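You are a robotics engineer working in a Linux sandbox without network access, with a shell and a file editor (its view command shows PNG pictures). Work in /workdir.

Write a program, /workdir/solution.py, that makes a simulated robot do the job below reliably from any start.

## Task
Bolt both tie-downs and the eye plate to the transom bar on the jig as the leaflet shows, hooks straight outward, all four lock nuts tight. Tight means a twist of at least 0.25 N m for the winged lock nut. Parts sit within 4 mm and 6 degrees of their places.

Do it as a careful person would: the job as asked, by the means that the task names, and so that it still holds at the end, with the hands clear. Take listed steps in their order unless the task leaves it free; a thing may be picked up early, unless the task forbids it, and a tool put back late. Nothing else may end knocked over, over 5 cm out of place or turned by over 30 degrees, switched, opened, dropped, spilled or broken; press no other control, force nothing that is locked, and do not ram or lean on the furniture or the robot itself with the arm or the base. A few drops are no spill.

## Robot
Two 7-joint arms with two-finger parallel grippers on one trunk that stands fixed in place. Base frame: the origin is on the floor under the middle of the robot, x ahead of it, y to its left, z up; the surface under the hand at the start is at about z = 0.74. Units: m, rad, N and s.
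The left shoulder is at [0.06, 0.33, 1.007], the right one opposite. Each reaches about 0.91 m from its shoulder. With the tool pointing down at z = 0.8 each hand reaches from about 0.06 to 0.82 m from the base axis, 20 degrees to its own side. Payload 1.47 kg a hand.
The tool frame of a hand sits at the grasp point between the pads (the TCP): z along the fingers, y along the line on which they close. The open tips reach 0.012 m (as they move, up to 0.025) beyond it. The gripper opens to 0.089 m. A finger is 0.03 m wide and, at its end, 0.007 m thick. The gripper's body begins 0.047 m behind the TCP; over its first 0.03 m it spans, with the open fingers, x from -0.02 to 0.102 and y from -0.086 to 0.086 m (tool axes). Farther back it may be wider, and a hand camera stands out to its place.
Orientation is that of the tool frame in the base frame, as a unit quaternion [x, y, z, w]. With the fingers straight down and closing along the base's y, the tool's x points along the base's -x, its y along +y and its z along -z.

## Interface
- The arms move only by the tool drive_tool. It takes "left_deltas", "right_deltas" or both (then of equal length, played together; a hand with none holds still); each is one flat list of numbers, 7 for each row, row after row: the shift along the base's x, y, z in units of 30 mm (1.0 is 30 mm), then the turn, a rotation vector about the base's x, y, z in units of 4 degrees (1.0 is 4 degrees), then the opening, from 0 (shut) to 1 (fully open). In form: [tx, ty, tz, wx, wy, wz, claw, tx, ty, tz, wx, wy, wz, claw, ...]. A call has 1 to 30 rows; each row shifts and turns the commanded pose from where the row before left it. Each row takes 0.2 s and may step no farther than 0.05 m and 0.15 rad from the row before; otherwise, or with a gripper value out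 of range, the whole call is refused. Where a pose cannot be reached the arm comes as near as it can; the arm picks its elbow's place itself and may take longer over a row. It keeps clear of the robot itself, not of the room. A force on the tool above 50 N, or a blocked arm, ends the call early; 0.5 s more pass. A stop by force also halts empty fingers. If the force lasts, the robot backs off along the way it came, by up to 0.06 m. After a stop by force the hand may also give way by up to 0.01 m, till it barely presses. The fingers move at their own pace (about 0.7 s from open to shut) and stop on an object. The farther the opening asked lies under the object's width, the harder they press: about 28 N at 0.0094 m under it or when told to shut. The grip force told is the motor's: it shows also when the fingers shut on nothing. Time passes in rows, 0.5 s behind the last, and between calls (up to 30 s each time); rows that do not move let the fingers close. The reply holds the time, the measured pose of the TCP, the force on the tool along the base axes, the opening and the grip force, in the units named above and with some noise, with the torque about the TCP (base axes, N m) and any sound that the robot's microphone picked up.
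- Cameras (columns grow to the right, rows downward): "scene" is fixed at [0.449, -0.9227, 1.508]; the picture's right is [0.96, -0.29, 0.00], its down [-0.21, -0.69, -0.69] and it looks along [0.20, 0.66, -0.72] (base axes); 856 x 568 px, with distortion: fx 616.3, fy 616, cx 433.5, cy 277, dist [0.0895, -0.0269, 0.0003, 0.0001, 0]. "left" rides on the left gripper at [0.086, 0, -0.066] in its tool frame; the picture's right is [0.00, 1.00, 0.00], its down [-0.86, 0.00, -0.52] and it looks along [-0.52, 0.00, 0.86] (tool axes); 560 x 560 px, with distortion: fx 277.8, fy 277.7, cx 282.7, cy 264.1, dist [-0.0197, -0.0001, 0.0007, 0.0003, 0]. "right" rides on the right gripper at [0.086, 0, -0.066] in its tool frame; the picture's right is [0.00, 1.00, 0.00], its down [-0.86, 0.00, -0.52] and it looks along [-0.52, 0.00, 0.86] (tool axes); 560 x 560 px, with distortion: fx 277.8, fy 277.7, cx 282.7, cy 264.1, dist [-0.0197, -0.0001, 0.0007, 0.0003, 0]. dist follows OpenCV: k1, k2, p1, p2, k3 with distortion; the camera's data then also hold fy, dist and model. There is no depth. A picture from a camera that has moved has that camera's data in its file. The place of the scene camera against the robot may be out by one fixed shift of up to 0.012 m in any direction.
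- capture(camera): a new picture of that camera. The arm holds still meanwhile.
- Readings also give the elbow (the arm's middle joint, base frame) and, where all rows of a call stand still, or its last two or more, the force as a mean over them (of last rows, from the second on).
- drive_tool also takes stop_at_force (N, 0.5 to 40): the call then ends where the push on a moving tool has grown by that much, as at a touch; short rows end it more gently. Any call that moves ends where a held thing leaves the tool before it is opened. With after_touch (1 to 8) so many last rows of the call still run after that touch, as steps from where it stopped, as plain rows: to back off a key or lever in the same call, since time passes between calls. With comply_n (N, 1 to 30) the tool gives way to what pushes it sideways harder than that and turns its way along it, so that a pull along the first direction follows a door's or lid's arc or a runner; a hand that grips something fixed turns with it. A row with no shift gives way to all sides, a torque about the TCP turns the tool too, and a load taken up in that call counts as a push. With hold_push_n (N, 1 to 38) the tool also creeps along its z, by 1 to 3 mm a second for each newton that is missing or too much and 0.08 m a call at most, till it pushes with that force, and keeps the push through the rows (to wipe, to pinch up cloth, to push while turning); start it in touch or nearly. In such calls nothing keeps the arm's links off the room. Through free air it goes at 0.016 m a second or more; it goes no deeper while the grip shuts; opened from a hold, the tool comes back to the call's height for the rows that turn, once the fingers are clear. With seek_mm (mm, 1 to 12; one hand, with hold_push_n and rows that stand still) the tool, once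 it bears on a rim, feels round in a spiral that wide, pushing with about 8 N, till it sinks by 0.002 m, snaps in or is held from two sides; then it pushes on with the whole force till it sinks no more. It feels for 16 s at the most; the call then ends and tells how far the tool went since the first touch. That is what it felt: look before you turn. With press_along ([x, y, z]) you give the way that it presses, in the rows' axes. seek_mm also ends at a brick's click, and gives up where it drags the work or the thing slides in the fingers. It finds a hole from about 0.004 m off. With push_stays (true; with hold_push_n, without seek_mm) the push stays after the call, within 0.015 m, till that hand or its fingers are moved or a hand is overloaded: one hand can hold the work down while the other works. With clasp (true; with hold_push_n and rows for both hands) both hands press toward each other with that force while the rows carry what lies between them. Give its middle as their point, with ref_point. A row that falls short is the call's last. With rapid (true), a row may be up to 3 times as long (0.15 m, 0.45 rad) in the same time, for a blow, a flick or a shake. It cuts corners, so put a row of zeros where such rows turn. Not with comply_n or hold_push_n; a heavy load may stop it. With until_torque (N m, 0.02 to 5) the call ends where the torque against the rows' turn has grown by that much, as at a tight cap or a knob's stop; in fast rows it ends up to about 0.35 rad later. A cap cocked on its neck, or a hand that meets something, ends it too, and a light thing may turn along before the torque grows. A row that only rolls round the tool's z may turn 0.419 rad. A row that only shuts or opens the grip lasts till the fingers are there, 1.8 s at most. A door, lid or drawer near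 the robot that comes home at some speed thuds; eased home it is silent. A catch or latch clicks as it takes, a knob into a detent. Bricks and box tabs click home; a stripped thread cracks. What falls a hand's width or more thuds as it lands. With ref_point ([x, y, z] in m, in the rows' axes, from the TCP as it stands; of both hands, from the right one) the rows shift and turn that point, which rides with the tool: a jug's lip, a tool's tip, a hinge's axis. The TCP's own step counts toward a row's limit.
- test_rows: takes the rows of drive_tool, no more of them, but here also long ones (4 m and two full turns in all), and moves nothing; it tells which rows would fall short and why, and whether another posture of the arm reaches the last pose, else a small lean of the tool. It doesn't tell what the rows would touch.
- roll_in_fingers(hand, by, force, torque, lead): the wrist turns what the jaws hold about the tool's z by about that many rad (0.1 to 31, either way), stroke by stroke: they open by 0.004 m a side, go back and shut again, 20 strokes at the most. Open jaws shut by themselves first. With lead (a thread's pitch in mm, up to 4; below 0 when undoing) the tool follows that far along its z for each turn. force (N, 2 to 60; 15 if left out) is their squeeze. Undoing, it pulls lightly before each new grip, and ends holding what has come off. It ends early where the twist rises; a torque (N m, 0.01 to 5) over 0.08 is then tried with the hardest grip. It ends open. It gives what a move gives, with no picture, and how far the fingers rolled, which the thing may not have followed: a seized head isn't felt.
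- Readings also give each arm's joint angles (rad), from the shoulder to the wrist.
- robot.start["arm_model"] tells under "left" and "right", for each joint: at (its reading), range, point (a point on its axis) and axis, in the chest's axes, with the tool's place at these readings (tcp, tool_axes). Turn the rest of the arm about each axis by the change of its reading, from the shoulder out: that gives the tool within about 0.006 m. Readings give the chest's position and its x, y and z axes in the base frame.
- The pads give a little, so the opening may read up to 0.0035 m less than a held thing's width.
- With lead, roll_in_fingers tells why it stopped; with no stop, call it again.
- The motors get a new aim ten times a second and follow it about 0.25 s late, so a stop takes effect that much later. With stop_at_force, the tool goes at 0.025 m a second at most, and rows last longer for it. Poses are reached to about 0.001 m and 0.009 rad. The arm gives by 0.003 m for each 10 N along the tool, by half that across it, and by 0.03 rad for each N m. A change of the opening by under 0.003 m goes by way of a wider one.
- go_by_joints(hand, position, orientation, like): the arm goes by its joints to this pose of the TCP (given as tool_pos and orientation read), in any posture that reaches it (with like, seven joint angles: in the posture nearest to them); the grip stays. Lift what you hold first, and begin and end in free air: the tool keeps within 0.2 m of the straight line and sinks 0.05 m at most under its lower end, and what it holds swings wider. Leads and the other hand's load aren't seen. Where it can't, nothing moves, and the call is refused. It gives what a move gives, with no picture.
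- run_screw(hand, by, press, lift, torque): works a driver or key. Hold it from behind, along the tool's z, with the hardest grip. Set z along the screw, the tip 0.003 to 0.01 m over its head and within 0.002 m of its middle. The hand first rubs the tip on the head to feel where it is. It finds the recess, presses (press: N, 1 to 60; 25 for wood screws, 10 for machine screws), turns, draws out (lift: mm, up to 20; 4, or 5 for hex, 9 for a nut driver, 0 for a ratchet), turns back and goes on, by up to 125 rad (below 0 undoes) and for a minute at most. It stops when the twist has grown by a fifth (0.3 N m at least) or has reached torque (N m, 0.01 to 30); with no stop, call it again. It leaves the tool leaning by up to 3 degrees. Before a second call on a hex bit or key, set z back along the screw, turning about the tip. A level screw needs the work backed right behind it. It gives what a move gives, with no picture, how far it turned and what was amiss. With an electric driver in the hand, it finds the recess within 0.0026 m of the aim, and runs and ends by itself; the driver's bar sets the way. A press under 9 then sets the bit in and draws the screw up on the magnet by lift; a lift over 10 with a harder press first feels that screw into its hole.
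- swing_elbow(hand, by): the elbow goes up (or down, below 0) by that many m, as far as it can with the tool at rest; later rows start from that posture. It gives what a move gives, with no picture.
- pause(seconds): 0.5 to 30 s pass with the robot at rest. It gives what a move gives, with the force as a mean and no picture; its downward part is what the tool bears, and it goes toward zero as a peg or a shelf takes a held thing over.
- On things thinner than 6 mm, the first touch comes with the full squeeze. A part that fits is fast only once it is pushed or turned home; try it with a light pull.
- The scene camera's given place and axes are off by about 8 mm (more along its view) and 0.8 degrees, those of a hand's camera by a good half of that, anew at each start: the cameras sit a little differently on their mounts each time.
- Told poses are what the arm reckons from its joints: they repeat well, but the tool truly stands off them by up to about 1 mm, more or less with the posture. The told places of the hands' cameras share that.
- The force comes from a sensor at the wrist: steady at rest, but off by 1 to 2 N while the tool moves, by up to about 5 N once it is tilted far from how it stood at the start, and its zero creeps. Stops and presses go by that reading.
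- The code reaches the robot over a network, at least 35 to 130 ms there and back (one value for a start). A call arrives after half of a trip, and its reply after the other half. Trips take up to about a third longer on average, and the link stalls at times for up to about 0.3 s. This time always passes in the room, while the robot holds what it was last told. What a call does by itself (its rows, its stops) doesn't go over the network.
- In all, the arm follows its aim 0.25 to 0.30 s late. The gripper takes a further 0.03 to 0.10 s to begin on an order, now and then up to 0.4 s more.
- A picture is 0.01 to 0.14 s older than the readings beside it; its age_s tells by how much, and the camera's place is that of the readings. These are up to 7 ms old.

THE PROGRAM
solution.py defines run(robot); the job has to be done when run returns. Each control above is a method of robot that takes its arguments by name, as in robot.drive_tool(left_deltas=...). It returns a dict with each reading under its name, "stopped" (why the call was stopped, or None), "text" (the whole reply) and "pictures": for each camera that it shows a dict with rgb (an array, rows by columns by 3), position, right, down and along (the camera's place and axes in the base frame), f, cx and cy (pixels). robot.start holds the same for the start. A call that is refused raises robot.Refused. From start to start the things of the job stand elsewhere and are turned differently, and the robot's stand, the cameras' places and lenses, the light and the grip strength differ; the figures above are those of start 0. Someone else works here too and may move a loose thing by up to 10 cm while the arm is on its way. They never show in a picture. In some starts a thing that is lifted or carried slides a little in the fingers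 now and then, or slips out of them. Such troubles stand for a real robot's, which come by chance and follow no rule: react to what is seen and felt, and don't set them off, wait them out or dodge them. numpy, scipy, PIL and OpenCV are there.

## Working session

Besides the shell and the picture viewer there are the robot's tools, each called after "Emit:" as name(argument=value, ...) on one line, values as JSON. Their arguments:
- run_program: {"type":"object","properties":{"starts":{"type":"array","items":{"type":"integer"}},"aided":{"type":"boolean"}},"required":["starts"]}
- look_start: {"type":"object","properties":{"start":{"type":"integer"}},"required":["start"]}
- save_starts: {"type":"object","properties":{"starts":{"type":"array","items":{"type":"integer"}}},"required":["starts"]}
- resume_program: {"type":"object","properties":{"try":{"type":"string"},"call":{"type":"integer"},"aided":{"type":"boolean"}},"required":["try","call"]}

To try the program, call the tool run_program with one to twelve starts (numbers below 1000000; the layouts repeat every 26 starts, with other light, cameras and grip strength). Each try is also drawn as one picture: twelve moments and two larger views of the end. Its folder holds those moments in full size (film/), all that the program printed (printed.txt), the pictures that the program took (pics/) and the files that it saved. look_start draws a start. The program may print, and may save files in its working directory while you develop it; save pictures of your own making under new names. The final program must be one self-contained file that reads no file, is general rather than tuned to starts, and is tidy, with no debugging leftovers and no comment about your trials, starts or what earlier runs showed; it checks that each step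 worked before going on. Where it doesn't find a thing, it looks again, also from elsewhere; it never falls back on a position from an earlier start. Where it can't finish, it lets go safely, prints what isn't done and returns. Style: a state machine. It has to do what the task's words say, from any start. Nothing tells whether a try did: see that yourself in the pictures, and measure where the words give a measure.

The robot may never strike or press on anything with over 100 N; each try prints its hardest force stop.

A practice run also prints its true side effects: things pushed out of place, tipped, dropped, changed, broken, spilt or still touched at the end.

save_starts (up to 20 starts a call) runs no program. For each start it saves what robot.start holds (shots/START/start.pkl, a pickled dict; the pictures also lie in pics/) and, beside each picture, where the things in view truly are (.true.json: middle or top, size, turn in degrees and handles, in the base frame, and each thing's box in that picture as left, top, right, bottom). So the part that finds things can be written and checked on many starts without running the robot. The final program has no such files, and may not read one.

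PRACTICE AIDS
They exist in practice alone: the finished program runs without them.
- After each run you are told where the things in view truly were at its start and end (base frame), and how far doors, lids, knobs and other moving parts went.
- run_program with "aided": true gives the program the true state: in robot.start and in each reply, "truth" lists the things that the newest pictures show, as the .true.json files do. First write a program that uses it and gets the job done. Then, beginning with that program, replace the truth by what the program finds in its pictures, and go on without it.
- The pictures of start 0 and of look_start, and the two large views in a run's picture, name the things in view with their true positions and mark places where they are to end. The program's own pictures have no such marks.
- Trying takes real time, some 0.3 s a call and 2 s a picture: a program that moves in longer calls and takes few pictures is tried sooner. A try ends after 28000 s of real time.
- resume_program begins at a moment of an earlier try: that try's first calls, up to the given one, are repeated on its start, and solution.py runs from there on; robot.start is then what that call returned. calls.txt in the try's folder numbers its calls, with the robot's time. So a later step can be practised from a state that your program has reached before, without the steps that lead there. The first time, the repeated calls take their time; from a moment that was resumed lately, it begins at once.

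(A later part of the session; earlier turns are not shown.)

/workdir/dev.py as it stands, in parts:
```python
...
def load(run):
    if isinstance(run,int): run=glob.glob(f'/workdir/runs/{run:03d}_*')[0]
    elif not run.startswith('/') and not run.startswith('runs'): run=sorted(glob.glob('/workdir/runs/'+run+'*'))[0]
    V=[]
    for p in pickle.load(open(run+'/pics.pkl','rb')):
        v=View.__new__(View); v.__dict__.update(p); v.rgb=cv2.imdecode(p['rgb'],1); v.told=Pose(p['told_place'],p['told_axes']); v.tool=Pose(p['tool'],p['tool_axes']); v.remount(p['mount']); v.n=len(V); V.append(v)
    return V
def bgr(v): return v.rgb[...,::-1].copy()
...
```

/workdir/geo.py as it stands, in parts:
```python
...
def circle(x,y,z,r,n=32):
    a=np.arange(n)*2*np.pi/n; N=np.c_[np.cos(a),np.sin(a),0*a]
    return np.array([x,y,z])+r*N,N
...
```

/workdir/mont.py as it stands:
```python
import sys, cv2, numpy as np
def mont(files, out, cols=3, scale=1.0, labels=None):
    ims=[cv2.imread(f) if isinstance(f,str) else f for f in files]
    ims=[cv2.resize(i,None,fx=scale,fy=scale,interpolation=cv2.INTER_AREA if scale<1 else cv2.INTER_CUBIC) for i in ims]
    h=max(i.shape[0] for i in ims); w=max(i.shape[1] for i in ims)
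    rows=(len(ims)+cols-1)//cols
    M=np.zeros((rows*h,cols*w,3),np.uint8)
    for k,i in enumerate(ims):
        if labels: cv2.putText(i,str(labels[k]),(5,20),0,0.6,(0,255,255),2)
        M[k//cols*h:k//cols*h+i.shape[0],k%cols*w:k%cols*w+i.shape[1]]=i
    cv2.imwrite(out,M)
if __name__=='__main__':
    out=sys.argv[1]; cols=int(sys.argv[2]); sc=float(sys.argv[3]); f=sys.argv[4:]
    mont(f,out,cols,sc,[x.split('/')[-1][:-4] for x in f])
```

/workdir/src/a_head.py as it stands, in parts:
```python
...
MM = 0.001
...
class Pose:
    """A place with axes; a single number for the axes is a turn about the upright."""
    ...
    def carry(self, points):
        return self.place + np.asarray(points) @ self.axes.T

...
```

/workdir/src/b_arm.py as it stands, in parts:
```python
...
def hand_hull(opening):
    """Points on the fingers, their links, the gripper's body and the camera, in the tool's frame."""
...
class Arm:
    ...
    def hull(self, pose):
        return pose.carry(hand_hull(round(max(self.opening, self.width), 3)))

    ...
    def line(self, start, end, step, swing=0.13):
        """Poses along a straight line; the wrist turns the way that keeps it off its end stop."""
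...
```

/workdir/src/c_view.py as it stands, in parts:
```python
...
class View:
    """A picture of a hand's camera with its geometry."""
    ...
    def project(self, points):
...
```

Emit:
run_program(starts=[0,2,5,9,13,15,21,3,1,18,12,22], aided=true)

```text
start 0: the program ran to its end; ended at 11 s after 10 calls; force stops 0; side effects: none; picture: runs/023_start0/film.png
truly, at the start (base frame, m): short hex bolt middle [0.574, 0.068, 0.777], turned -88.0 degrees; wide backing washer middle [0.567, 0.323, 0.76], turned -96.0 degrees; small gold washer middle [0.56, -0.134, 0.76], turned -86.0 degrees; short hex bolt middle [0.575, 0.026, 0.777], turned -88.0 degrees; wide backing washer middle [0.562, 0.273, 0.76], turned -96.0 degrees; small gold washer middle [0.563, -0.177, 0.76], turned -86.0 degrees; short hex bolt middle [0.576, -0.016, 0.777], turned -88.0 degrees; wide backing washer middle [0.557, 0.224, 0.76], turned -96.0 degrees; small gold washer middle [0.567, -0.22, 0.76], turned -86.0 degrees; short hex bolt middle [0.577, -0.058, 0.777], turned -88.0 degrees; wide backing washer middle [0.552, 0.174, 0.76], turned -96.0 degrees; small gold washer middle [0.57, -0.263, 0.76], turned -86.0 degrees; transom bar middle [0.806, -0.095, 0.759], turned -90.0 degrees; gold eye plate middle [0.831, -0.463, 0.761], turned 62.0 degrees; retractable tie-down middle [0.701, 0.31, 0.771], turned 71.0 degrees; retractable tie-down middle [0.81, -0.614, 0.771], turned -18.0 degrees
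truly, at the end (base frame, m): short hex bolt middle [0.574, 0.068, 0.777], turned -88.0 degrees; wide backing washer middle [0.567, 0.323, 0.76], turned -96.0 degrees; small gold washer middle [0.56, -0.134, 0.76], turned -86.0 degrees; short hex bolt middle [0.575, 0.026, 0.777], turned -88.0 degrees; wide backing washer middle [0.562, 0.273, 0.76], turned -96.0 degrees; small gold washer middle [0.563, -0.177, 0.76], turned -86.0 degrees; short hex bolt middle [0.576, -0.016, 0.777], turned -88.0 degrees; wide backing washer middle [0.557, 0.224, 0.76], turned -96.0 degrees; small gold washer middle [0.567, -0.22, 0.76], turned -86.0 degrees; short hex bolt middle [0.577, -0.058, 0.777], turned -88.0 degrees; wide backing washer middle [0.552, 0.174, 0.76], turned -96.0 degrees; small gold washer middle [0.57, -0.263, 0.76], turned -86.0 degrees; transom bar middle [0.806, -0.095, 0.759], turned -90.0 degrees; gold eye plate middle [0.831, -0.463, 0.761], turned 62.0 degrees; retractable tie-down middle [0.701, 0.31, 0.771], turned 71.0 degrees; retractable tie-down middle [0.81, -0.614, 0.771], turned -18.0 degrees
real 15 sim 11.3 calls 10 pics 0

start 2: the program ran to its end; ended at 146 s after 72 calls; force stops 0; side effects: none; picture: runs/023_start2/film.png
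truly, at the start (base frame, m): short hex bolt middle [0.549, 0.092, 0.777], turned -81.0 degrees; wide backing washer middle [0.564, 0.365, 0.76], turned -104.0 degrees; small gold washer middle [0.584, -0.103, 0.76], turned -81.0 degrees; short hex bolt middle [0.555, 0.05, 0.777], turned -81.0 degrees; wide backing washer middle [0.552, 0.316, 0.76], turned -104.0 degrees; small gold washer middle [0.59, -0.146, 0.76], turned -81.0 degrees; short hex bolt middle [0.561, 0.009, 0.777], turned -81.0 degrees; wide backing washer middle [0.54, 0.268, 0.76], turned -104.0 degrees; small gold washer middle [0.597, -0.188, 0.76], turned -81.0 degrees; short hex bolt middle [0.568, -0.033, 0.777], turned -81.0 degrees; wide backing washer middle [0.527, 0.219, 0.76], turned -104.0 degrees; small gold washer middle [0.603, -0.231, 0.76], turned -81.0 degrees; transom bar middle [0.842, 0.002, 0.759], turned 98.0 degrees; gold eye plate middle [0.87, -0.43, 0.761], turned -109.0 degrees; retractable tie-down middle [0.719, 0.389, 0.771], turned 85.0 degrees; retractable tie-down middle [0.75, -0.518, 0.771], turned -84.0 degrees
truly, at the end (base frame, m): small gold washer middle [0.59, -0.146, 0.76], turned -81.0 degrees; short hex bolt middle [0.561, 0.009, 0.777], turned -81.0 degrees; small gold washer middle [0.597, -0.188, 0.76], turned -81.0 degrees; short hex bolt middle [0.568, -0.033, 0.777], turned -81.0 degrees; small gold washer middle [0.603, -0.231, 0.76], turned -81.0 degrees; transom bar middle [0.824, 0.029, 0.759], turned 107.0 degrees; gold eye plate middle [0.87, -0.43, 0.761], turned -109.0 degrees; retractable tie-down middle [0.719, 0.389, 0.771], turned 85.0 degrees; retractable tie-down middle [0.75, -0.518, 0.771], turned -84.0 degrees; winged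 lock nut middle [0.533, -0.356, 0.751], turned 119.0 degrees; winged lock nut middle [0.6, -0.31, 0.751], turned -99.0 degrees; winged lock nut middle [0.633, -0.501, 0.751], turned 175.0 degrees; winged lock nut middle [0.54, -0.587, 0.751], turned 64.0 degrees; bolt block middle [0.558, 0.029, 0.745], turned -81.0 degrees; tie-down leaflet middle [1.035, -0.113, 0.873], turned -90.0 degrees; short peg strip middle [0.594, -0.167, 0.752], turned -81.0 degrees
[51 106s] DRAG 6.00 hook -84 (841.5 2.8 740.0 y98.4 t0.0) (791.0 53.7 740.0 y120.0 t0.0) [ 0.6  0.  -0.4] TRUE[3.2 0.2 0. ] y-2.4 t0
[61 122s] DRAG 6.00 hook -84 (836.2 14.0 740.0 y100.8 t0.0) (791.0 53.7 740.0 y120.0 t0.0) [ 0.7 -0.2 -0.5] TRUE[4.9 0.5 0. ] y-3.7 t0
[72 146s] DRAG 6.00 hook 84 (830.1 23.1 740.0 y103.2 t0.0) (815.0 73.7 740.0 y135.0 t0.0) [ 0.7 -0.5 -0.1] TRUE[-3.8  0.1  0. ] y-0.9 t0
real 209 sim 145.6 calls 72 pics 24

start 5: the program ran to its end; ended at 176 s after 75 calls; force stops 0; side effects: none; picture: runs/023_start5/film.png
truly, at the start (base frame, m): short hex bolt middle [0.574, 0.02, 0.777], turned -100.0 degrees; wide backing washer middle [0.634, 0.242, 0.76], turned -109.0 degrees; small gold washer middle [0.555, -0.223, 0.76], turned -89.0 degrees; short hex bolt middle [0.567, -0.022, 0.777], turned -100.0 degrees; wide backing washer middle [0.618, 0.195, 0.76], turned -109.0 degrees; small gold washer middle [0.556, -0.266, 0.76], turned -89.0 degrees; short hex bolt middle [0.559, -0.063, 0.777], turned -100.0 degrees; wide backing washer middle [0.601, 0.148, 0.76], turned -109.0 degrees; small gold washer middle [0.557, -0.309, 0.76], turned -89.0 degrees; short hex bolt middle [0.551, -0.104, 0.777], turned -100.0 degrees; wide backing washer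 middle [0.585, 0.101, 0.76], turned -109.0 degrees; small gold washer middle [0.557, -0.352, 0.76], turned -89.0 degrees; transom bar middle [0.813, -0.163, 0.759], turned 89.0 degrees; gold eye plate middle [0.768, -0.483, 0.761], turned 4.0 degrees; retractable tie-down middle [0.763, 0.25, 0.771], turned -57.0 degrees; retractable tie-down middle [0.766, -0.559, 0.771], turned 4.0 degrees
truly, at the end (base frame, m): short hex bolt middle [0.574, 0.02, 0.777], turned -100.0 degrees; wide backing washer middle [0.634, 0.242, 0.76], turned -109.0 degrees; small gold washer middle [0.555, -0.223, 0.76], turned -89.0 degrees; short hex bolt middle [0.567, -0.022, 0.777], turned -100.0 degrees; wide backing washer middle [0.618, 0.195, 0.76], turned -109.0 degrees; small gold washer middle [0.556, -0.266, 0.76], turned -89.0 degrees; short hex bolt middle [0.559, -0.063, 0.777], turned -100.0 degrees; wide backing washer middle [0.601, 0.148, 0.76], turned -109.0 degrees; small gold washer middle [0.557, -0.309, 0.76], turned -89.0 degrees; short hex bolt middle [0.551, -0.104, 0.777], turned -100.0 degrees; wide backing washer middle [0.585, 0.101, 0.76], turned -109.0 degrees; small gold washer middle [0.557, -0.352, 0.76], turned -89.0 degrees; transom bar middle [0.799, -0.181, 0.759], turned 83.0 degrees; gold eye plate middle [0.768, -0.483, 0.761], turned 4.0 degrees; retractable tie-down middle [0.763, 0.25, 0.771], turned -57.0 degrees; retractable tie-down middle [0.766, -0.559, 0.771], turned 4.0 degrees
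[51 107s] DRAG 3.00 hook -84 (813.5 -163.4 740.0 y89.1 t0.0) (798.2 -222.9 740.0 y60.0 t0.0) [ 1.1  1.8 -0.6] TRUE[-8.5  2.2  0. ] y5.0 t0
[58 128s] located bar (799.4 -180.9 740.0 y82.7 t0.0) TRUE[-0.4 -0.1  0. ] y0.3 t0
real 262 sim 175.8 calls 75 pics 29

start 9: the program ran to its end; ended at 143 s after 71 calls; force stops 0; side effects: none; picture: runs/023_start9/film.png
truly, at the start (base frame, m): short hex bolt middle [0.541, 0.112, 0.777], turned -97.0 degrees; wide backing washer middle [0.609, 0.394, 0.76], turned -81.0 degrees; small gold washer middle [0.577, -0.104, 0.76], turned -85.0 degrees; short hex bolt middle [0.536, 0.07, 0.777], turned -97.0 degrees; wide backing washer middle [0.617, 0.345, 0.76], turned -81.0 degrees; small gold washer middle [0.581, -0.147, 0.76], turned -85.0 degrees; short hex bolt middle [0.531, 0.028, 0.777], turned -97.0 degrees; wide backing washer middle [0.625, 0.295, 0.76], turned -81.0 degrees; small gold washer middle [0.584, -0.19, 0.76], turned -85.0 degrees; short hex bolt middle [0.526, -0.013, 0.777], turned -97.0 degrees; wide backing washer middle [0.633, 0.246, 0.76], turned -81.0 degrees; small gold washer middle [0.588, -0.233, 0.76], turned -85.0 degrees; transom bar middle [0.825, -0.061, 0.759], turned -86.0 degrees; gold eye plate middle [0.56, -0.339, 0.761], turned -66.0 degrees; retractable tie-down middle [0.798, 0.34, 0.771], turned -113.0 degrees; retractable tie-down middle [0.792, -0.385, 0.771], turned -8.0 degrees
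truly, at the end (base frame, m): short hex bolt middle [0.541, 0.112, 0.777], turned -97.0 degrees; wide backing washer middle [0.609, 0.394, 0.76], turned -81.0 degrees; small gold washer middle [0.577, -0.104, 0.76], turned -85.0 degrees; short hex bolt middle [0.536, 0.07, 0.777], turned -97.0 degrees; wide backing washer middle [0.617, 0.345, 0.76], turned -81.0 degrees; small gold washer middle [0.581, -0.147, 0.76], turned -85.0 degrees; short hex bolt middle [0.531, 0.028, 0.777], turned -97.0 degrees; wide backing washer middle [0.625, 0.295, 0.76], turned -81.0 degrees; small gold washer middle [0.584, -0.19, 0.76], turned -85.0 degrees; short hex bolt middle [0.526, -0.013, 0.777], turned -97.0 degrees; wide backing washer middle [0.633, 0.246, 0.76], turned -81.0 degrees; small gold washer middle [0.588, -0.233, 0.76], turned -85.0 degrees; transom bar middle [0.78, 0.007, 0.759], turned -79.0 degrees; gold eye plate middle [0.56, -0.339, 0.761], turned -66.0 degrees; retractable tie-down middle [0.796, 0.35, 0.771], turned -124.0 degrees; retractable tie-down middle [0.792, -0.385, 0.771], turned -8.0 degrees
[51 108s] DRAG 6.00 hook 0 (825.4 -61.0 740.0 y94.3 t0.0) (798.2 54.4 740.0 y120.0 t0.0) [ 0.5 -0.7  0.3] TRUE[-1.3  0.7  0. ] y-1.3 t0
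[61 123s] DRAG 6.00 hook 0 (822.4 -40.2 740.0 y98.4 t0.0) (798.2 54.4 740.0 y120.0 t0.0) [ 0.  -0.6  0.5] TRUE[-1.4 -0.   0. ] y-1.1 t0
[71 142s] DRAG 6.00 hook -84 (821.5 -24.8 740.0 y100.9 t0.0) (766.2 14.4 740.0 y105.0 t0.0) [ 0.2 -0.7  0.7] TRUE[3.2 1.1 0. ] y-2.6 t0
real 210 sim 142.5 calls 71 pics 24

start 13: the program ran to its end; ended at 174 s after 86 calls; force stops 0; side effects: none; picture: runs/023_start13/film.png
truly, at the start (base frame, m): short hex bolt middle [0.621, 0.122, 0.777], turned -72.0 degrees; wide backing washer middle [0.683, 0.348, 0.76], turned -102.0 degrees; small gold washer middle [0.648, -0.136, 0.76], turned -96.0 degrees; short hex bolt middle [0.634, 0.082, 0.777], turned -72.0 degrees; wide backing washer middle [0.673, 0.299, 0.76], turned -102.0 degrees; small gold washer middle [0.643, -0.178, 0.76], turned -96.0 degrees; short hex bolt middle [0.646, 0.042, 0.777], turned -72.0 degrees; wide backing washer middle [0.663, 0.25, 0.76], turned -102.0 degrees; small gold washer middle [0.639, -0.221, 0.76], turned -96.0 degrees; short hex bolt middle [0.659, 0.002, 0.777], turned -72.0 degrees; wide backing washer middle [0.652, 0.201, 0.76], turned -102.0 degrees; small gold washer middle [0.634, -0.264, 0.76], turned -96.0 degrees; transom bar middle [0.839, -0.036, 0.759], turned -77.0 degrees; gold eye plate middle [0.586, -0.464, 0.761], turned 64.0 degrees; retractable tie-down middle [0.774, 0.39, 0.771], turned -96.0 degrees; retractable tie-down middle [0.812, -0.456, 0.771], turned -34.0 degrees
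truly, at the end (base frame, m): short hex bolt middle [0.621, 0.122, 0.777], turned -72.0 degrees; wide backing washer middle [0.683, 0.348, 0.76], turned -102.0 degrees; small gold washer middle [0.648, -0.136, 0.76], turned -96.0 degrees; short hex bolt middle [0.634, 0.082, 0.777], turned -72.0 degrees; wide backing washer middle [0.673, 0.299, 0.76], turned -102.0 degrees; small gold washer middle [0.643, -0.178, 0.76], turned -96.0 degrees; short hex bolt middle [0.646, 0.042, 0.777], turned -72.0 degrees; wide backing washer middle [0.663, 0.25, 0.76], turned -102.0 degrees; small gold washer middle [0.639, -0.221, 0.76], turned -96.0 degrees; short hex bolt middle [0.659, 0.002, 0.777], turned -72.0 degrees; wide backing washer middle [0.652, 0.201, 0.76], turned -102.0 degrees; small gold washer middle [0.634, -0.264, 0.76], turned -96.0 degrees; transom bar middle [0.809, -0.144, 0.759], turned -94.0 degrees; gold eye plate middle [0.586, -0.464, 0.761], turned 64.0 degrees; retractable tie-down middle [0.774, 0.39, 0.771], turned -96.0 degrees; retractable tie-down middle [0.625, -0.52, 0.771], turned -120.0 degrees
[51 106s] DRAG 6.00 hook -84 (840.1 -36.0 740.0 y102.7 t0.0) (826.9 -108.4 740.0 y75.0 t0.0) [-0.4 -0.1  0.3] TRUE[-4.4 -0.2  0. ] y1.8 t0
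[76 160s] DRAG 6.00 hook -84 (829.1 -55.7 740.0 y96.3 t0.0) (778.9 -328.4 740.0 y75.0 t0.0) [ 0.2 -0.4 -0.1] TRUE[-1.8 -0.8  0. ] y0.2 t0
[86 174s] DRAG 6.00 hook -84 (813.8 -134.4 740.0 y90.2 t0.0) (818.9 -188.4 740.0 y60.0 t0.0) [-0.1 -0.3  0.2] TRUE[-7.3  0.6  0. ] y3.9 t0
real 245 sim 174.1 calls 86 pics 26

start 15: the program ran to its end; ended at 205 s after 90 calls; force stops 0; side effects: none; picture: runs/023_start15/film.png
truly, at the start (base frame, m): short hex bolt middle [0.659, 0.037, 0.777], turned -87.0 degrees; wide backing washer middle [0.614, 0.287, 0.76], turned -104.0 degrees; small gold washer middle [0.634, -0.22, 0.76], turned -111.0 degrees; short hex bolt middle [0.661, -0.005, 0.777], turned -87.0 degrees; wide backing washer middle [0.602, 0.239, 0.76], turned -104.0 degrees; small gold washer middle [0.619, -0.26, 0.76], turned -111.0 degrees; short hex bolt middle [0.664, -0.047, 0.777], turned -87.0 degrees; wide backing washer middle [0.59, 0.19, 0.76], turned -104.0 degrees; small gold washer middle [0.603, -0.3, 0.76], turned -111.0 degrees; short hex bolt middle [0.666, -0.089, 0.777], turned -87.0 degrees; wide backing washer middle [0.578, 0.142, 0.76], turned -104.0 degrees; small gold washer middle [0.588, -0.34, 0.76], turned -111.0 degrees; transom bar middle [0.85, -0.136, 0.759], turned -89.0 degrees; gold eye plate middle [0.759, -0.381, 0.761], turned -104.0 degrees; retractable tie-down middle [0.776, 0.284, 0.771], turned -36.0 degrees; retractable tie-down middle [0.75, -0.514, 0.771], turned 1.0 degrees
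truly, at the end (base frame, m): short hex bolt middle [0.659, 0.037, 0.777], turned -87.0 degrees; wide backing washer middle [0.614, 0.287, 0.76], turned -104.0 degrees; small gold washer middle [0.634, -0.22, 0.76], turned -111.0 degrees; short hex bolt middle [0.661, -0.005, 0.777], turned -87.0 degrees; wide backing washer middle [0.602, 0.239, 0.76], turned -104.0 degrees; small gold washer middle [0.619, -0.26, 0.76], turned -111.0 degrees; short hex bolt middle [0.664, -0.047, 0.777], turned -87.0 degrees; wide backing washer middle [0.59, 0.19, 0.76], turned -104.0 degrees; small gold washer middle [0.603, -0.3, 0.76], turned -111.0 degrees; short hex bolt middle [0.666, -0.089, 0.777], turned -87.0 degrees; wide backing washer middle [0.578, 0.142, 0.76], turned -104.0 degrees; small gold washer middle [0.588, -0.34, 0.76], turned -111.0 degrees; transom bar middle [0.769, -0.374, 0.759], turned -104.0 degrees; gold eye plate middle [0.594, -0.096, 0.761], turned -85.0 degrees; retractable tie-down middle [0.776, 0.284, 0.771], turned -36.0 degrees; retractable tie-down middle [0.613, -0.482, 0.771], turned 45.0 degrees
[62 137s] located eye plate (786.7 -465.4 740.0 y75.3 t0.0) TRUE[-0.7 -0.6  0.5] y-0.3 t0
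[87 196s] DRAG 6.00 hook -84 (851.0 -135.4 740.0 y91.4 t0.0) (770.4 -376.6 740.0 y75.0 t0.0) [-0.1  0.2  0.6] TRUE[-3.9 -2.2  0. ] y0.3 t0
real 288 sim 205.1 calls 90 pics 28

start 21: the program ran to its end; ended at 226 s after 99 calls; force stops 0; side effects: none; picture: runs/023_start21/film.png
truly, at the start (base frame, m): short hex bolt middle [0.597, 0.156, 0.777], turned -88.0 degrees; wide backing washer middle [0.61, 0.372, 0.76], turned -101.0 degrees; small gold washer middle [0.668, -0.037, 0.76], turned -90.0 degrees; short hex bolt middle [0.598, 0.114, 0.777], turned -88.0 degrees; wide backing washer middle [0.6, 0.323, 0.76], turned -101.0 degrees; small gold washer middle [0.669, -0.08, 0.76], turned -90.0 degrees; short hex bolt middle [0.6, 0.072, 0.777], turned -88.0 degrees; wide backing washer middle [0.59, 0.274, 0.76], turned -101.0 degrees; small gold washer middle [0.669, -0.123, 0.76], turned -90.0 degrees; short hex bolt middle [0.601, 0.03, 0.777], turned -88.0 degrees; wide backing washer middle [0.58, 0.224, 0.76], turned -101.0 degrees; small gold washer middle [0.669, -0.166, 0.76], turned -90.0 degrees; transom bar middle [0.827, -0.026, 0.759], turned -99.0 degrees; gold eye plate middle [0.817, -0.327, 0.761], turned -2.0 degrees; retractable tie-down middle [0.713, 0.403, 0.771], turned -108.0 degrees; retractable tie-down middle [0.773, -0.477, 0.771], turned -71.0 degrees
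truly, at the end (base frame, m): wide backing washer middle [0.61, 0.372, 0.76], turned -101.0 degrees; small gold washer middle [0.668, -0.037, 0.76], turned -90.0 degrees; wide backing washer middle [0.6, 0.323, 0.76], turned -101.0 degrees; small gold washer middle [0.669, -0.08, 0.76], turned -90.0 degrees; wide backing washer middle [0.59, 0.274, 0.76], turned -101.0 degrees; small gold washer middle [0.669, -0.123, 0.76], turned -90.0 degrees; short hex bolt middle [0.601, 0.03, 0.777], turned -88.0 degrees; small gold washer middle [0.669, -0.166, 0.76], turned -90.0 degrees; transom bar middle [0.794, 0.172, 0.759], turned -85.0 degrees; gold eye plate middle [0.817, -0.327, 0.761], turned -2.0 degrees; retractable tie-down middle [0.67, 0.283, 0.771], turned -95.0 degrees; retractable tie-down middle [0.773, -0.477, 0.771], turned -71.0 degrees; winged lock nut middle [0.593, -0.125, 0.751], turned 0.0 degrees; winged lock nut middle [0.638, -0.275, 0.751], turned -6.0 degrees; winged lock nut middle [0.576, -0.192, 0.751], turned -132.0 degrees; winged lock nut middle [0.615, -0.344, 0.751], turned 103.0 degrees
[65 152s] DRAG 6.00 hook 84 (824.1 -28.1 740.0 y80.9 t0.0) (796.7 174.0 740.0 y94.9 t0.0) [0.1 0.1 0. ] TRUE[-1.3  1.4  0. ] y-0.6 t0
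[89 208s] DRAG 6.00 hook 84 (805.8 69.8 740.0 y87.1 t0.0) (764.7 354.0 740.0 y104.9 t0.0) [-0.2  0.  -0.2] TRUE[-1.2  1.4  0. ] y-0.4 t0
[99 225s] DRAG 6.00 hook 84 (789.6 144.8 740.0 y90.8 t0.0) (812.7 294.0 740.0 y119.9 t0.0) [-0.2  0.   0.1] TRUE[-2.7  1.3  0. ] y-1.7 t0
real 307 sim 225.4 calls 99 pics 28

start 3: the program ran to its end; ended at 202 s after 97 calls; force stops 0; side effects: none; picture: runs/023_start3/film.png
truly, at the start (base frame, m): short hex bolt middle [0.569, 0.058, 0.777], turned -88.0 degrees; wide backing washer middle [0.673, 0.279, 0.76], turned -94.0 degrees; small gold washer middle [0.603, -0.184, 0.76], turned -85.0 degrees; short hex bolt middle [0.571, 0.016, 0.777], turned -88.0 degrees; wide backing washer middle [0.67, 0.229, 0.76], turned -94.0 degrees; small gold washer middle [0.606, -0.227, 0.76], turned -85.0 degrees; short hex bolt middle [0.573, -0.026, 0.777], turned -88.0 degrees; wide backing washer middle [0.666, 0.179, 0.76], turned -94.0 degrees; small gold washer middle [0.61, -0.269, 0.76], turned -85.0 degrees; short hex bolt middle [0.575, -0.068, 0.777], turned -88.0 degrees; wide backing washer middle [0.663, 0.129, 0.76], turned -94.0 degrees; small gold washer middle [0.613, -0.312, 0.76], turned -85.0 degrees; transom bar middle [0.864, -0.192, 0.759], turned -90.0 degrees; gold eye plate middle [0.758, -0.378, 0.761], turned 125.0 degrees; retractable tie-down middle [0.79, 0.3, 0.771], turned 98.0 degrees; retractable tie-down middle [0.761, -0.516, 0.771], turned 180.0 degrees
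truly, at the end (base frame, m): short hex bolt middle [0.569, 0.058, 0.777], turned -88.0 degrees; wide backing washer middle [0.673, 0.279, 0.76], turned -94.0 degrees; small gold washer middle [0.603, -0.184, 0.76], turned -85.0 degrees; short hex bolt middle [0.571, 0.016, 0.777], turned -88.0 degrees; wide backing washer middle [0.67, 0.229, 0.76], turned -94.0 degrees; small gold washer middle [0.606, -0.227, 0.76], turned -85.0 degrees; short hex bolt middle [0.573, -0.026, 0.777], turned -88.0 degrees; wide backing washer middle [0.666, 0.179, 0.76], turned -94.0 degrees; small gold washer middle [0.61, -0.269, 0.76], turned -85.0 degrees; short hex bolt middle [0.575, -0.068, 0.777], turned -88.0 degrees; wide backing washer middle [0.663, 0.129, 0.76], turned -94.0 degrees; small gold washer middle [0.613, -0.312, 0.76], turned -85.0 degrees; transom bar middle [0.816, -0.258, 0.759], turned -107.0 degrees; retractable tie-down middle [0.79, 0.3, 0.771], turned 98.0 degrees; retractable tie-down middle [0.603, -0.384, 0.771], turned 176.0 degrees; winged lock nut middle [0.668, -0.237, 0.751], turned 114.0 degrees
[64 136s] DRAG 6.00 hook -84 (863.8 -191.7 740.0 y89.8 t0.0) (827.2 -239.7 740.0 y60.0 t0.0) [-2.3 -1.  -1.1] TRUE[-12.5   6.5   0. ] y9.2 t0
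[84 174s] located bar (827.3 -217.1 740.0 y76.8 t0.0) TRUE[ 0.7 -0.9  0. ] y0.2 t0
[94 193s] DRAG 6.00 hook -84 (827.7 -217.6 740.0 y76.7 t0.0) (811.2 -319.7 740.0 y60.0 t0.0) [-2.  -1.1 -1.3] TRUE[-4.8  0.5  0. ] y3.4 t0
real 284 sim 202.0 calls 97 pics 30

start 1: the program ran to its end; ended at 71 s after 32 calls; force stops 0; side effects: none; picture: runs/023_start1/film.png
truly, at the start (base frame, m): short hex bolt middle [0.6, 0.162, 0.777], turned -98.0 degrees; wide backing washer middle [0.66, 0.424, 0.76], turned -93.0 degrees; small gold washer middle [0.559, -0.101, 0.76], turned -97.0 degrees; short hex bolt middle [0.594, 0.121, 0.777], turned -98.0 degrees; wide backing washer middle [0.657, 0.374, 0.76], turned -93.0 degrees; small gold washer middle [0.553, -0.144, 0.76], turned -97.0 degrees; short hex bolt middle [0.588, 0.079, 0.777], turned -98.0 degrees; wide backing washer middle [0.654, 0.324, 0.76], turned -93.0 degrees; small gold washer middle [0.548, -0.187, 0.76], turned -97.0 degrees; short hex bolt middle [0.582, 0.037, 0.777], turned -98.0 degrees; wide backing washer middle [0.651, 0.275, 0.76], turned -93.0 degrees; small gold washer middle [0.542, -0.229, 0.76], turned -97.0 degrees; transom bar middle [0.803, 0.044, 0.759], turned -94.0 degrees; gold eye plate middle [0.676, -0.254, 0.761], turned -143.0 degrees; retractable tie-down middle [0.813, 0.436, 0.771], turned 175.0 degrees; retractable tie-down middle [0.74, -0.415, 0.771], turned 0.0 degrees
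truly, at the end (base frame, m): short hex bolt middle [0.6, 0.162, 0.777], turned -98.0 degrees; wide backing washer middle [0.66, 0.424, 0.76], turned -93.0 degrees; small gold washer middle [0.559, -0.101, 0.76], turned -97.0 degrees; short hex bolt middle [0.594, 0.121, 0.777], turned -98.0 degrees; wide backing washer middle [0.657, 0.374, 0.76], turned -93.0 degrees; small gold washer middle [0.553, -0.144, 0.76], turned -97.0 degrees; short hex bolt middle [0.588, 0.079, 0.777], turned -98.0 degrees; wide backing washer middle [0.654, 0.324, 0.76], turned -93.0 degrees; small gold washer middle [0.548, -0.187, 0.76], turned -97.0 degrees; short hex bolt middle [0.582, 0.037, 0.777], turned -98.0 degrees; wide backing washer middle [0.651, 0.275, 0.76], turned -93.0 degrees; small gold washer middle [0.542, -0.229, 0.76], turned -97.0 degrees; transom bar middle [0.803, 0.044, 0.759], turned -94.0 degrees; gold eye plate middle [0.676, -0.254, 0.761], turned -143.0 degrees; retractable tie-down middle [0.813, 0.436, 0.771], turned 175.0 degrees; retractable tie-down middle [0.74, -0.415, 0.771], turned 0.0 degrees
not mounted: 4 x bolt, 4 x wide washer, 1 x bar, 1 x eye plate, 2 x tie-down, 4 x gold washer, 3 x wing nut
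real 95 sim 70.6 calls 32 pics 13

start 18: the program ran to its end; ended at 165 s after 71 calls; force stops 0; side effects: none; picture: runs/023_start18/film.png
truly, at the start (base frame, m): short hex bolt middle [0.551, 0.119, 0.777], turned -96.0 degrees; wide backing washer middle [0.649, 0.39, 0.76], turned -75.0 degrees; small gold washer middle [0.586, -0.188, 0.76], turned -75.0 degrees; short hex bolt middle [0.547, 0.077, 0.777], turned -96.0 degrees; wide backing washer middle [0.662, 0.341, 0.76], turned -75.0 degrees; small gold washer middle [0.597, -0.229, 0.76], turned -75.0 degrees; short hex bolt middle [0.543, 0.035, 0.777], turned -96.0 degrees; wide backing washer middle [0.675, 0.293, 0.76], turned -75.0 degrees; small gold washer middle [0.609, -0.271, 0.76], turned -75.0 degrees; short hex bolt middle [0.538, -0.006, 0.777], turned -96.0 degrees; wide backing washer middle [0.689, 0.245, 0.76], turned -75.0 degrees; small gold washer middle [0.62, -0.312, 0.76], turned -75.0 degrees; transom bar middle [0.815, -0.065, 0.759], turned -90.0 degrees; gold eye plate middle [0.736, -0.189, 0.761], turned -90.0 degrees; retractable tie-down middle [0.885, 0.369, 0.771], turned 109.0 degrees; retractable tie-down middle [0.839, -0.502, 0.771], turned -20.0 degrees
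truly, at the end (base frame, m): short hex bolt middle [0.551, 0.119, 0.777], turned -96.0 degrees; wide backing washer middle [0.649, 0.39, 0.76], turned -75.0 degrees; small gold washer middle [0.586, -0.188, 0.76], turned -75.0 degrees; short hex bolt middle [0.547, 0.077, 0.777], turned -96.0 degrees; wide backing washer middle [0.662, 0.341, 0.76], turned -75.0 degrees; small gold washer middle [0.597, -0.229, 0.76], turned -75.0 degrees; short hex bolt middle [0.543, 0.035, 0.777], turned -96.0 degrees; wide backing washer middle [0.675, 0.293, 0.76], turned -75.0 degrees; small gold washer middle [0.609, -0.271, 0.76], turned -75.0 degrees; short hex bolt middle [0.538, -0.006, 0.777], turned -96.0 degrees; wide backing washer middle [0.689, 0.245, 0.76], turned -75.0 degrees; small gold washer middle [0.62, -0.312, 0.76], turned -75.0 degrees; transom bar middle [0.773, 0.201, 0.759], turned -76.0 degrees; gold eye plate middle [0.736, -0.189, 0.761], turned -90.0 degrees; retractable tie-down middle [0.885, 0.369, 0.771], turned 109.0 degrees; retractable tie-down middle [0.839, -0.502, 0.771], turned -20.0 degrees
[67 155s] DRAG 3.00 hook 84 (815.2 -65.2 740.0 y90.0 t0.0) (778.4 203.4 740.0 y105.1 t0.0) [-0.1  0.1  0.4] TRUE[-2.6  1.2  0. ] y-0.7 t0
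real 233 sim 164.8 calls 71 pics 23

start 12: the program ran to its end; ended at 128 s after 55 calls; force stops 0; side effects: none; picture: runs/023_start12/film.png
truly, at the start (base frame, m): short hex bolt middle [0.534, 0.218, 0.777], turned -94.0 degrees; wide backing washer middle [0.684, 0.43, 0.76], turned -109.0 degrees; small gold washer middle [0.561, 0.002, 0.76], turned -89.0 degrees; short hex bolt middle [0.531, 0.176, 0.777], turned -94.0 degrees; wide backing washer middle [0.668, 0.383, 0.76], turned -109.0 degrees; small gold washer middle [0.562, -0.041, 0.76], turned -89.0 degrees; short hex bolt middle [0.527, 0.135, 0.777], turned -94.0 degrees; wide backing washer middle [0.652, 0.336, 0.76], turned -109.0 degrees; small gold washer middle [0.562, -0.084, 0.76], turned -89.0 degrees; short hex bolt middle [0.524, 0.093, 0.777], turned -94.0 degrees; wide backing washer middle [0.636, 0.288, 0.76], turned -109.0 degrees; small gold washer middle [0.563, -0.127, 0.76], turned -89.0 degrees; transom bar middle [0.855, 0.079, 0.759], turned -91.0 degrees; gold eye plate middle [0.626, -0.398, 0.761], turned 152.0 degrees; retractable tie-down middle [0.861, 0.445, 0.771], turned 10.0 degrees; retractable tie-down middle [0.824, -0.279, 0.771], turned -2.0 degrees
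truly, at the end (base frame, m): wide backing washer middle [0.684, 0.43, 0.76], turned -109.0 degrees; small gold washer middle [0.561, 0.002, 0.76], turned -89.0 degrees; wide backing washer middle [0.668, 0.383, 0.76], turned -109.0 degrees; small gold washer middle [0.562, -0.041, 0.76], turned -89.0 degrees; short hex bolt middle [0.527, 0.135, 0.777], turned -94.0 degrees; wide backing washer middle [0.652, 0.336, 0.76], turned -109.0 degrees; small gold washer middle [0.562, -0.084, 0.76], turned -89.0 degrees; short hex bolt middle [0.524, 0.093, 0.777], turned -94.0 degrees; wide backing washer middle [0.636, 0.288, 0.76], turned -109.0 degrees; small gold washer middle [0.563, -0.127, 0.76], turned -89.0 degrees; transom bar middle [0.783, 0.124, 0.759], turned -75.0 degrees; gold eye plate middle [0.626, -0.398, 0.761], turned 152.0 degrees; retractable tie-down middle [0.861, 0.445, 0.771], turned 10.0 degrees; retractable tie-down middle [0.824, -0.279, 0.771], turned -2.0 degrees; winged lock nut middle [0.637, -0.232, 0.751], turned -86.0 degrees; winged lock nut middle [0.505, -0.044, 0.751], turned 105.0 degrees
[52 118s] DRAG 6.00 hook 84 (853.3 78.6 740.0 y88.8 t0.0) (782.9 125.1 740.0 y105.0 t0.0) [-1.2 -0.3 -2.3] TRUE[-2.   0.8  0. ] y0.2 t0
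real 190 sim 127.5 calls 55 pics 21

start 22: the program ran to its end; ended at 151 s after 73 calls; force stops 0; side effects: none; picture: runs/023_start22/film.png
truly, at the start (base frame, m): short hex bolt middle [0.581, 0.125, 0.777], turned -88.0 degrees; wide backing washer middle [0.596, 0.378, 0.76], turned -110.0 degrees; small gold washer middle [0.599, -0.098, 0.76], turned -102.0 degrees; short hex bolt middle [0.583, 0.083, 0.777], turned -88.0 degrees; wide backing washer middle [0.578, 0.331, 0.76], turned -110.0 degrees; small gold washer middle [0.59, -0.14, 0.76], turned -102.0 degrees; short hex bolt middle [0.584, 0.041, 0.777], turned -88.0 degrees; wide backing washer middle [0.561, 0.284, 0.76], turned -110.0 degrees; small gold washer middle [0.582, -0.182, 0.76], turned -102.0 degrees; short hex bolt middle [0.586, -0.001, 0.777], turned -88.0 degrees; wide backing washer middle [0.544, 0.237, 0.76], turned -110.0 degrees; small gold washer middle [0.573, -0.225, 0.76], turned -102.0 degrees; transom bar middle [0.794, -0.175, 0.759], turned -94.0 degrees; gold eye plate middle [0.883, -0.282, 0.761], turned -95.0 degrees; retractable tie-down middle [0.707, 0.301, 0.771], turned 72.0 degrees; retractable tie-down middle [0.745, -0.491, 0.771], turned 2.0 degrees
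truly, at the end (base frame, m): short hex bolt middle [0.581, 0.125, 0.777], turned -88.0 degrees; wide backing washer middle [0.596, 0.378, 0.76], turned -110.0 degrees; small gold washer middle [0.599, -0.098, 0.76], turned -102.0 degrees; short hex bolt middle [0.583, 0.083, 0.777], turned -88.0 degrees; wide backing washer middle [0.578, 0.331, 0.76], turned -110.0 degrees; small gold washer middle [0.59, -0.14, 0.76], turned -102.0 degrees; short hex bolt middle [0.584, 0.041, 0.777], turned -88.0 degrees; wide backing washer middle [0.561, 0.284, 0.76], turned -110.0 degrees; small gold washer middle [0.582, -0.182, 0.76], turned -102.0 degrees; short hex bolt middle [0.586, -0.001, 0.777], turned -88.0 degrees; wide backing washer middle [0.544, 0.237, 0.76], turned -110.0 degrees; small gold washer middle [0.573, -0.225, 0.76], turned -102.0 degrees; transom bar middle [0.79, -0.174, 0.759], turned -102.0 degrees; gold eye plate middle [0.883, -0.282, 0.761], turned -95.0 degrees; retractable tie-down middle [0.707, 0.301, 0.771], turned 72.0 degrees; retractable tie-down middle [0.745, -0.491, 0.771], turned 2.0 degrees
[51 108s] DRAG 6.00 hook -84 (795.5 -175.6 740.0 y85.7 t0.0) (818.2 -184.1 740.0 y60.0 t0.0) [-0.4  0.1 -0.6] TRUE[-32.7  12.3   0. ] y17.7 t0
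[58 122s] located bar (790.5 -174.3 740.0 y77.9 t0.0) TRUE[-0.5  0.3  0. ] y0.1 t0
real 210 sim 151.1 calls 73 pics 29
```

```bash
cd /workdir && export OMP_NUM_THREADS=1
grep "wing nut" runs/023_start1/log.txt | cut -c1-90; cat > t.py <<'E'
from dev import *
ims=[]
for name,w,place,axes,p,q in pickle.load(open('runs/023_start0/hull.pkl','rb')):
    v=View(p,np.zeros(6),Pose((0,0,0)),w); tool=Pose(place,axes)
    a,b=np.meshgrid(np.arange(-160,160,1.0),np.arange(-340,40,1.0))
    P=np.stack([a*0,a,b] if name=='x' else [a,a*0,b],-1)*MM
    im=cv2.remap(bgr(v),v.project(tool.carry(P)).astype(np.float32),None,cv2.INTER_CUBIC)
    im=np.uint8(255*(im/255)**0.6); im=cv2.resize(im,None,fx=1.5,fy=1.5,interpolation=cv2.INTER_CUBIC)
    for h in hand_hull(round(w,3)): cv2.circle(im,(int((h[1 if name=='x' else 0]/MM+160)*1.5),int((h[2]/MM+340)*1.5)),1,(0,0,255),-1)
    for k in range(-150,151,50): cv2.line(im,(int((k+160)*1.5),0),(int((k+160)*1.5),10),(0,255,0))
    for k in range(-300,1,50): cv2.line(im,(0,int((k+340)*1.5)),(10,int((k+340)*1.5)),(0,255,0))
    ims.append(im)
mont([ims[0],ims[1],ims[3]],'view/a.png',3,1.0)
E
python3 t.py
```

```text
[29 54s]   candidate wing nut (670.0 -490.0 740.0 y118.1 t0.0) 0.71
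[29 54s]   candidate wing nut (590.0 -441.3 740.0 y90.0 t0.0) 0.64
[29 54s]   candidate wing nut (802.5 -273.8 740.0 y56.2 t0.0) 0.63
[29 54s]   candidate wing nut (901.2 -258.8 740.0 y101.2 t0.0) 0.63
[29 54s]   candidate wing nut (532.5 -207.5 740.0 y84.4 t0.0) 0.44
[29 54s] missing ['wing nut'] 1539
```

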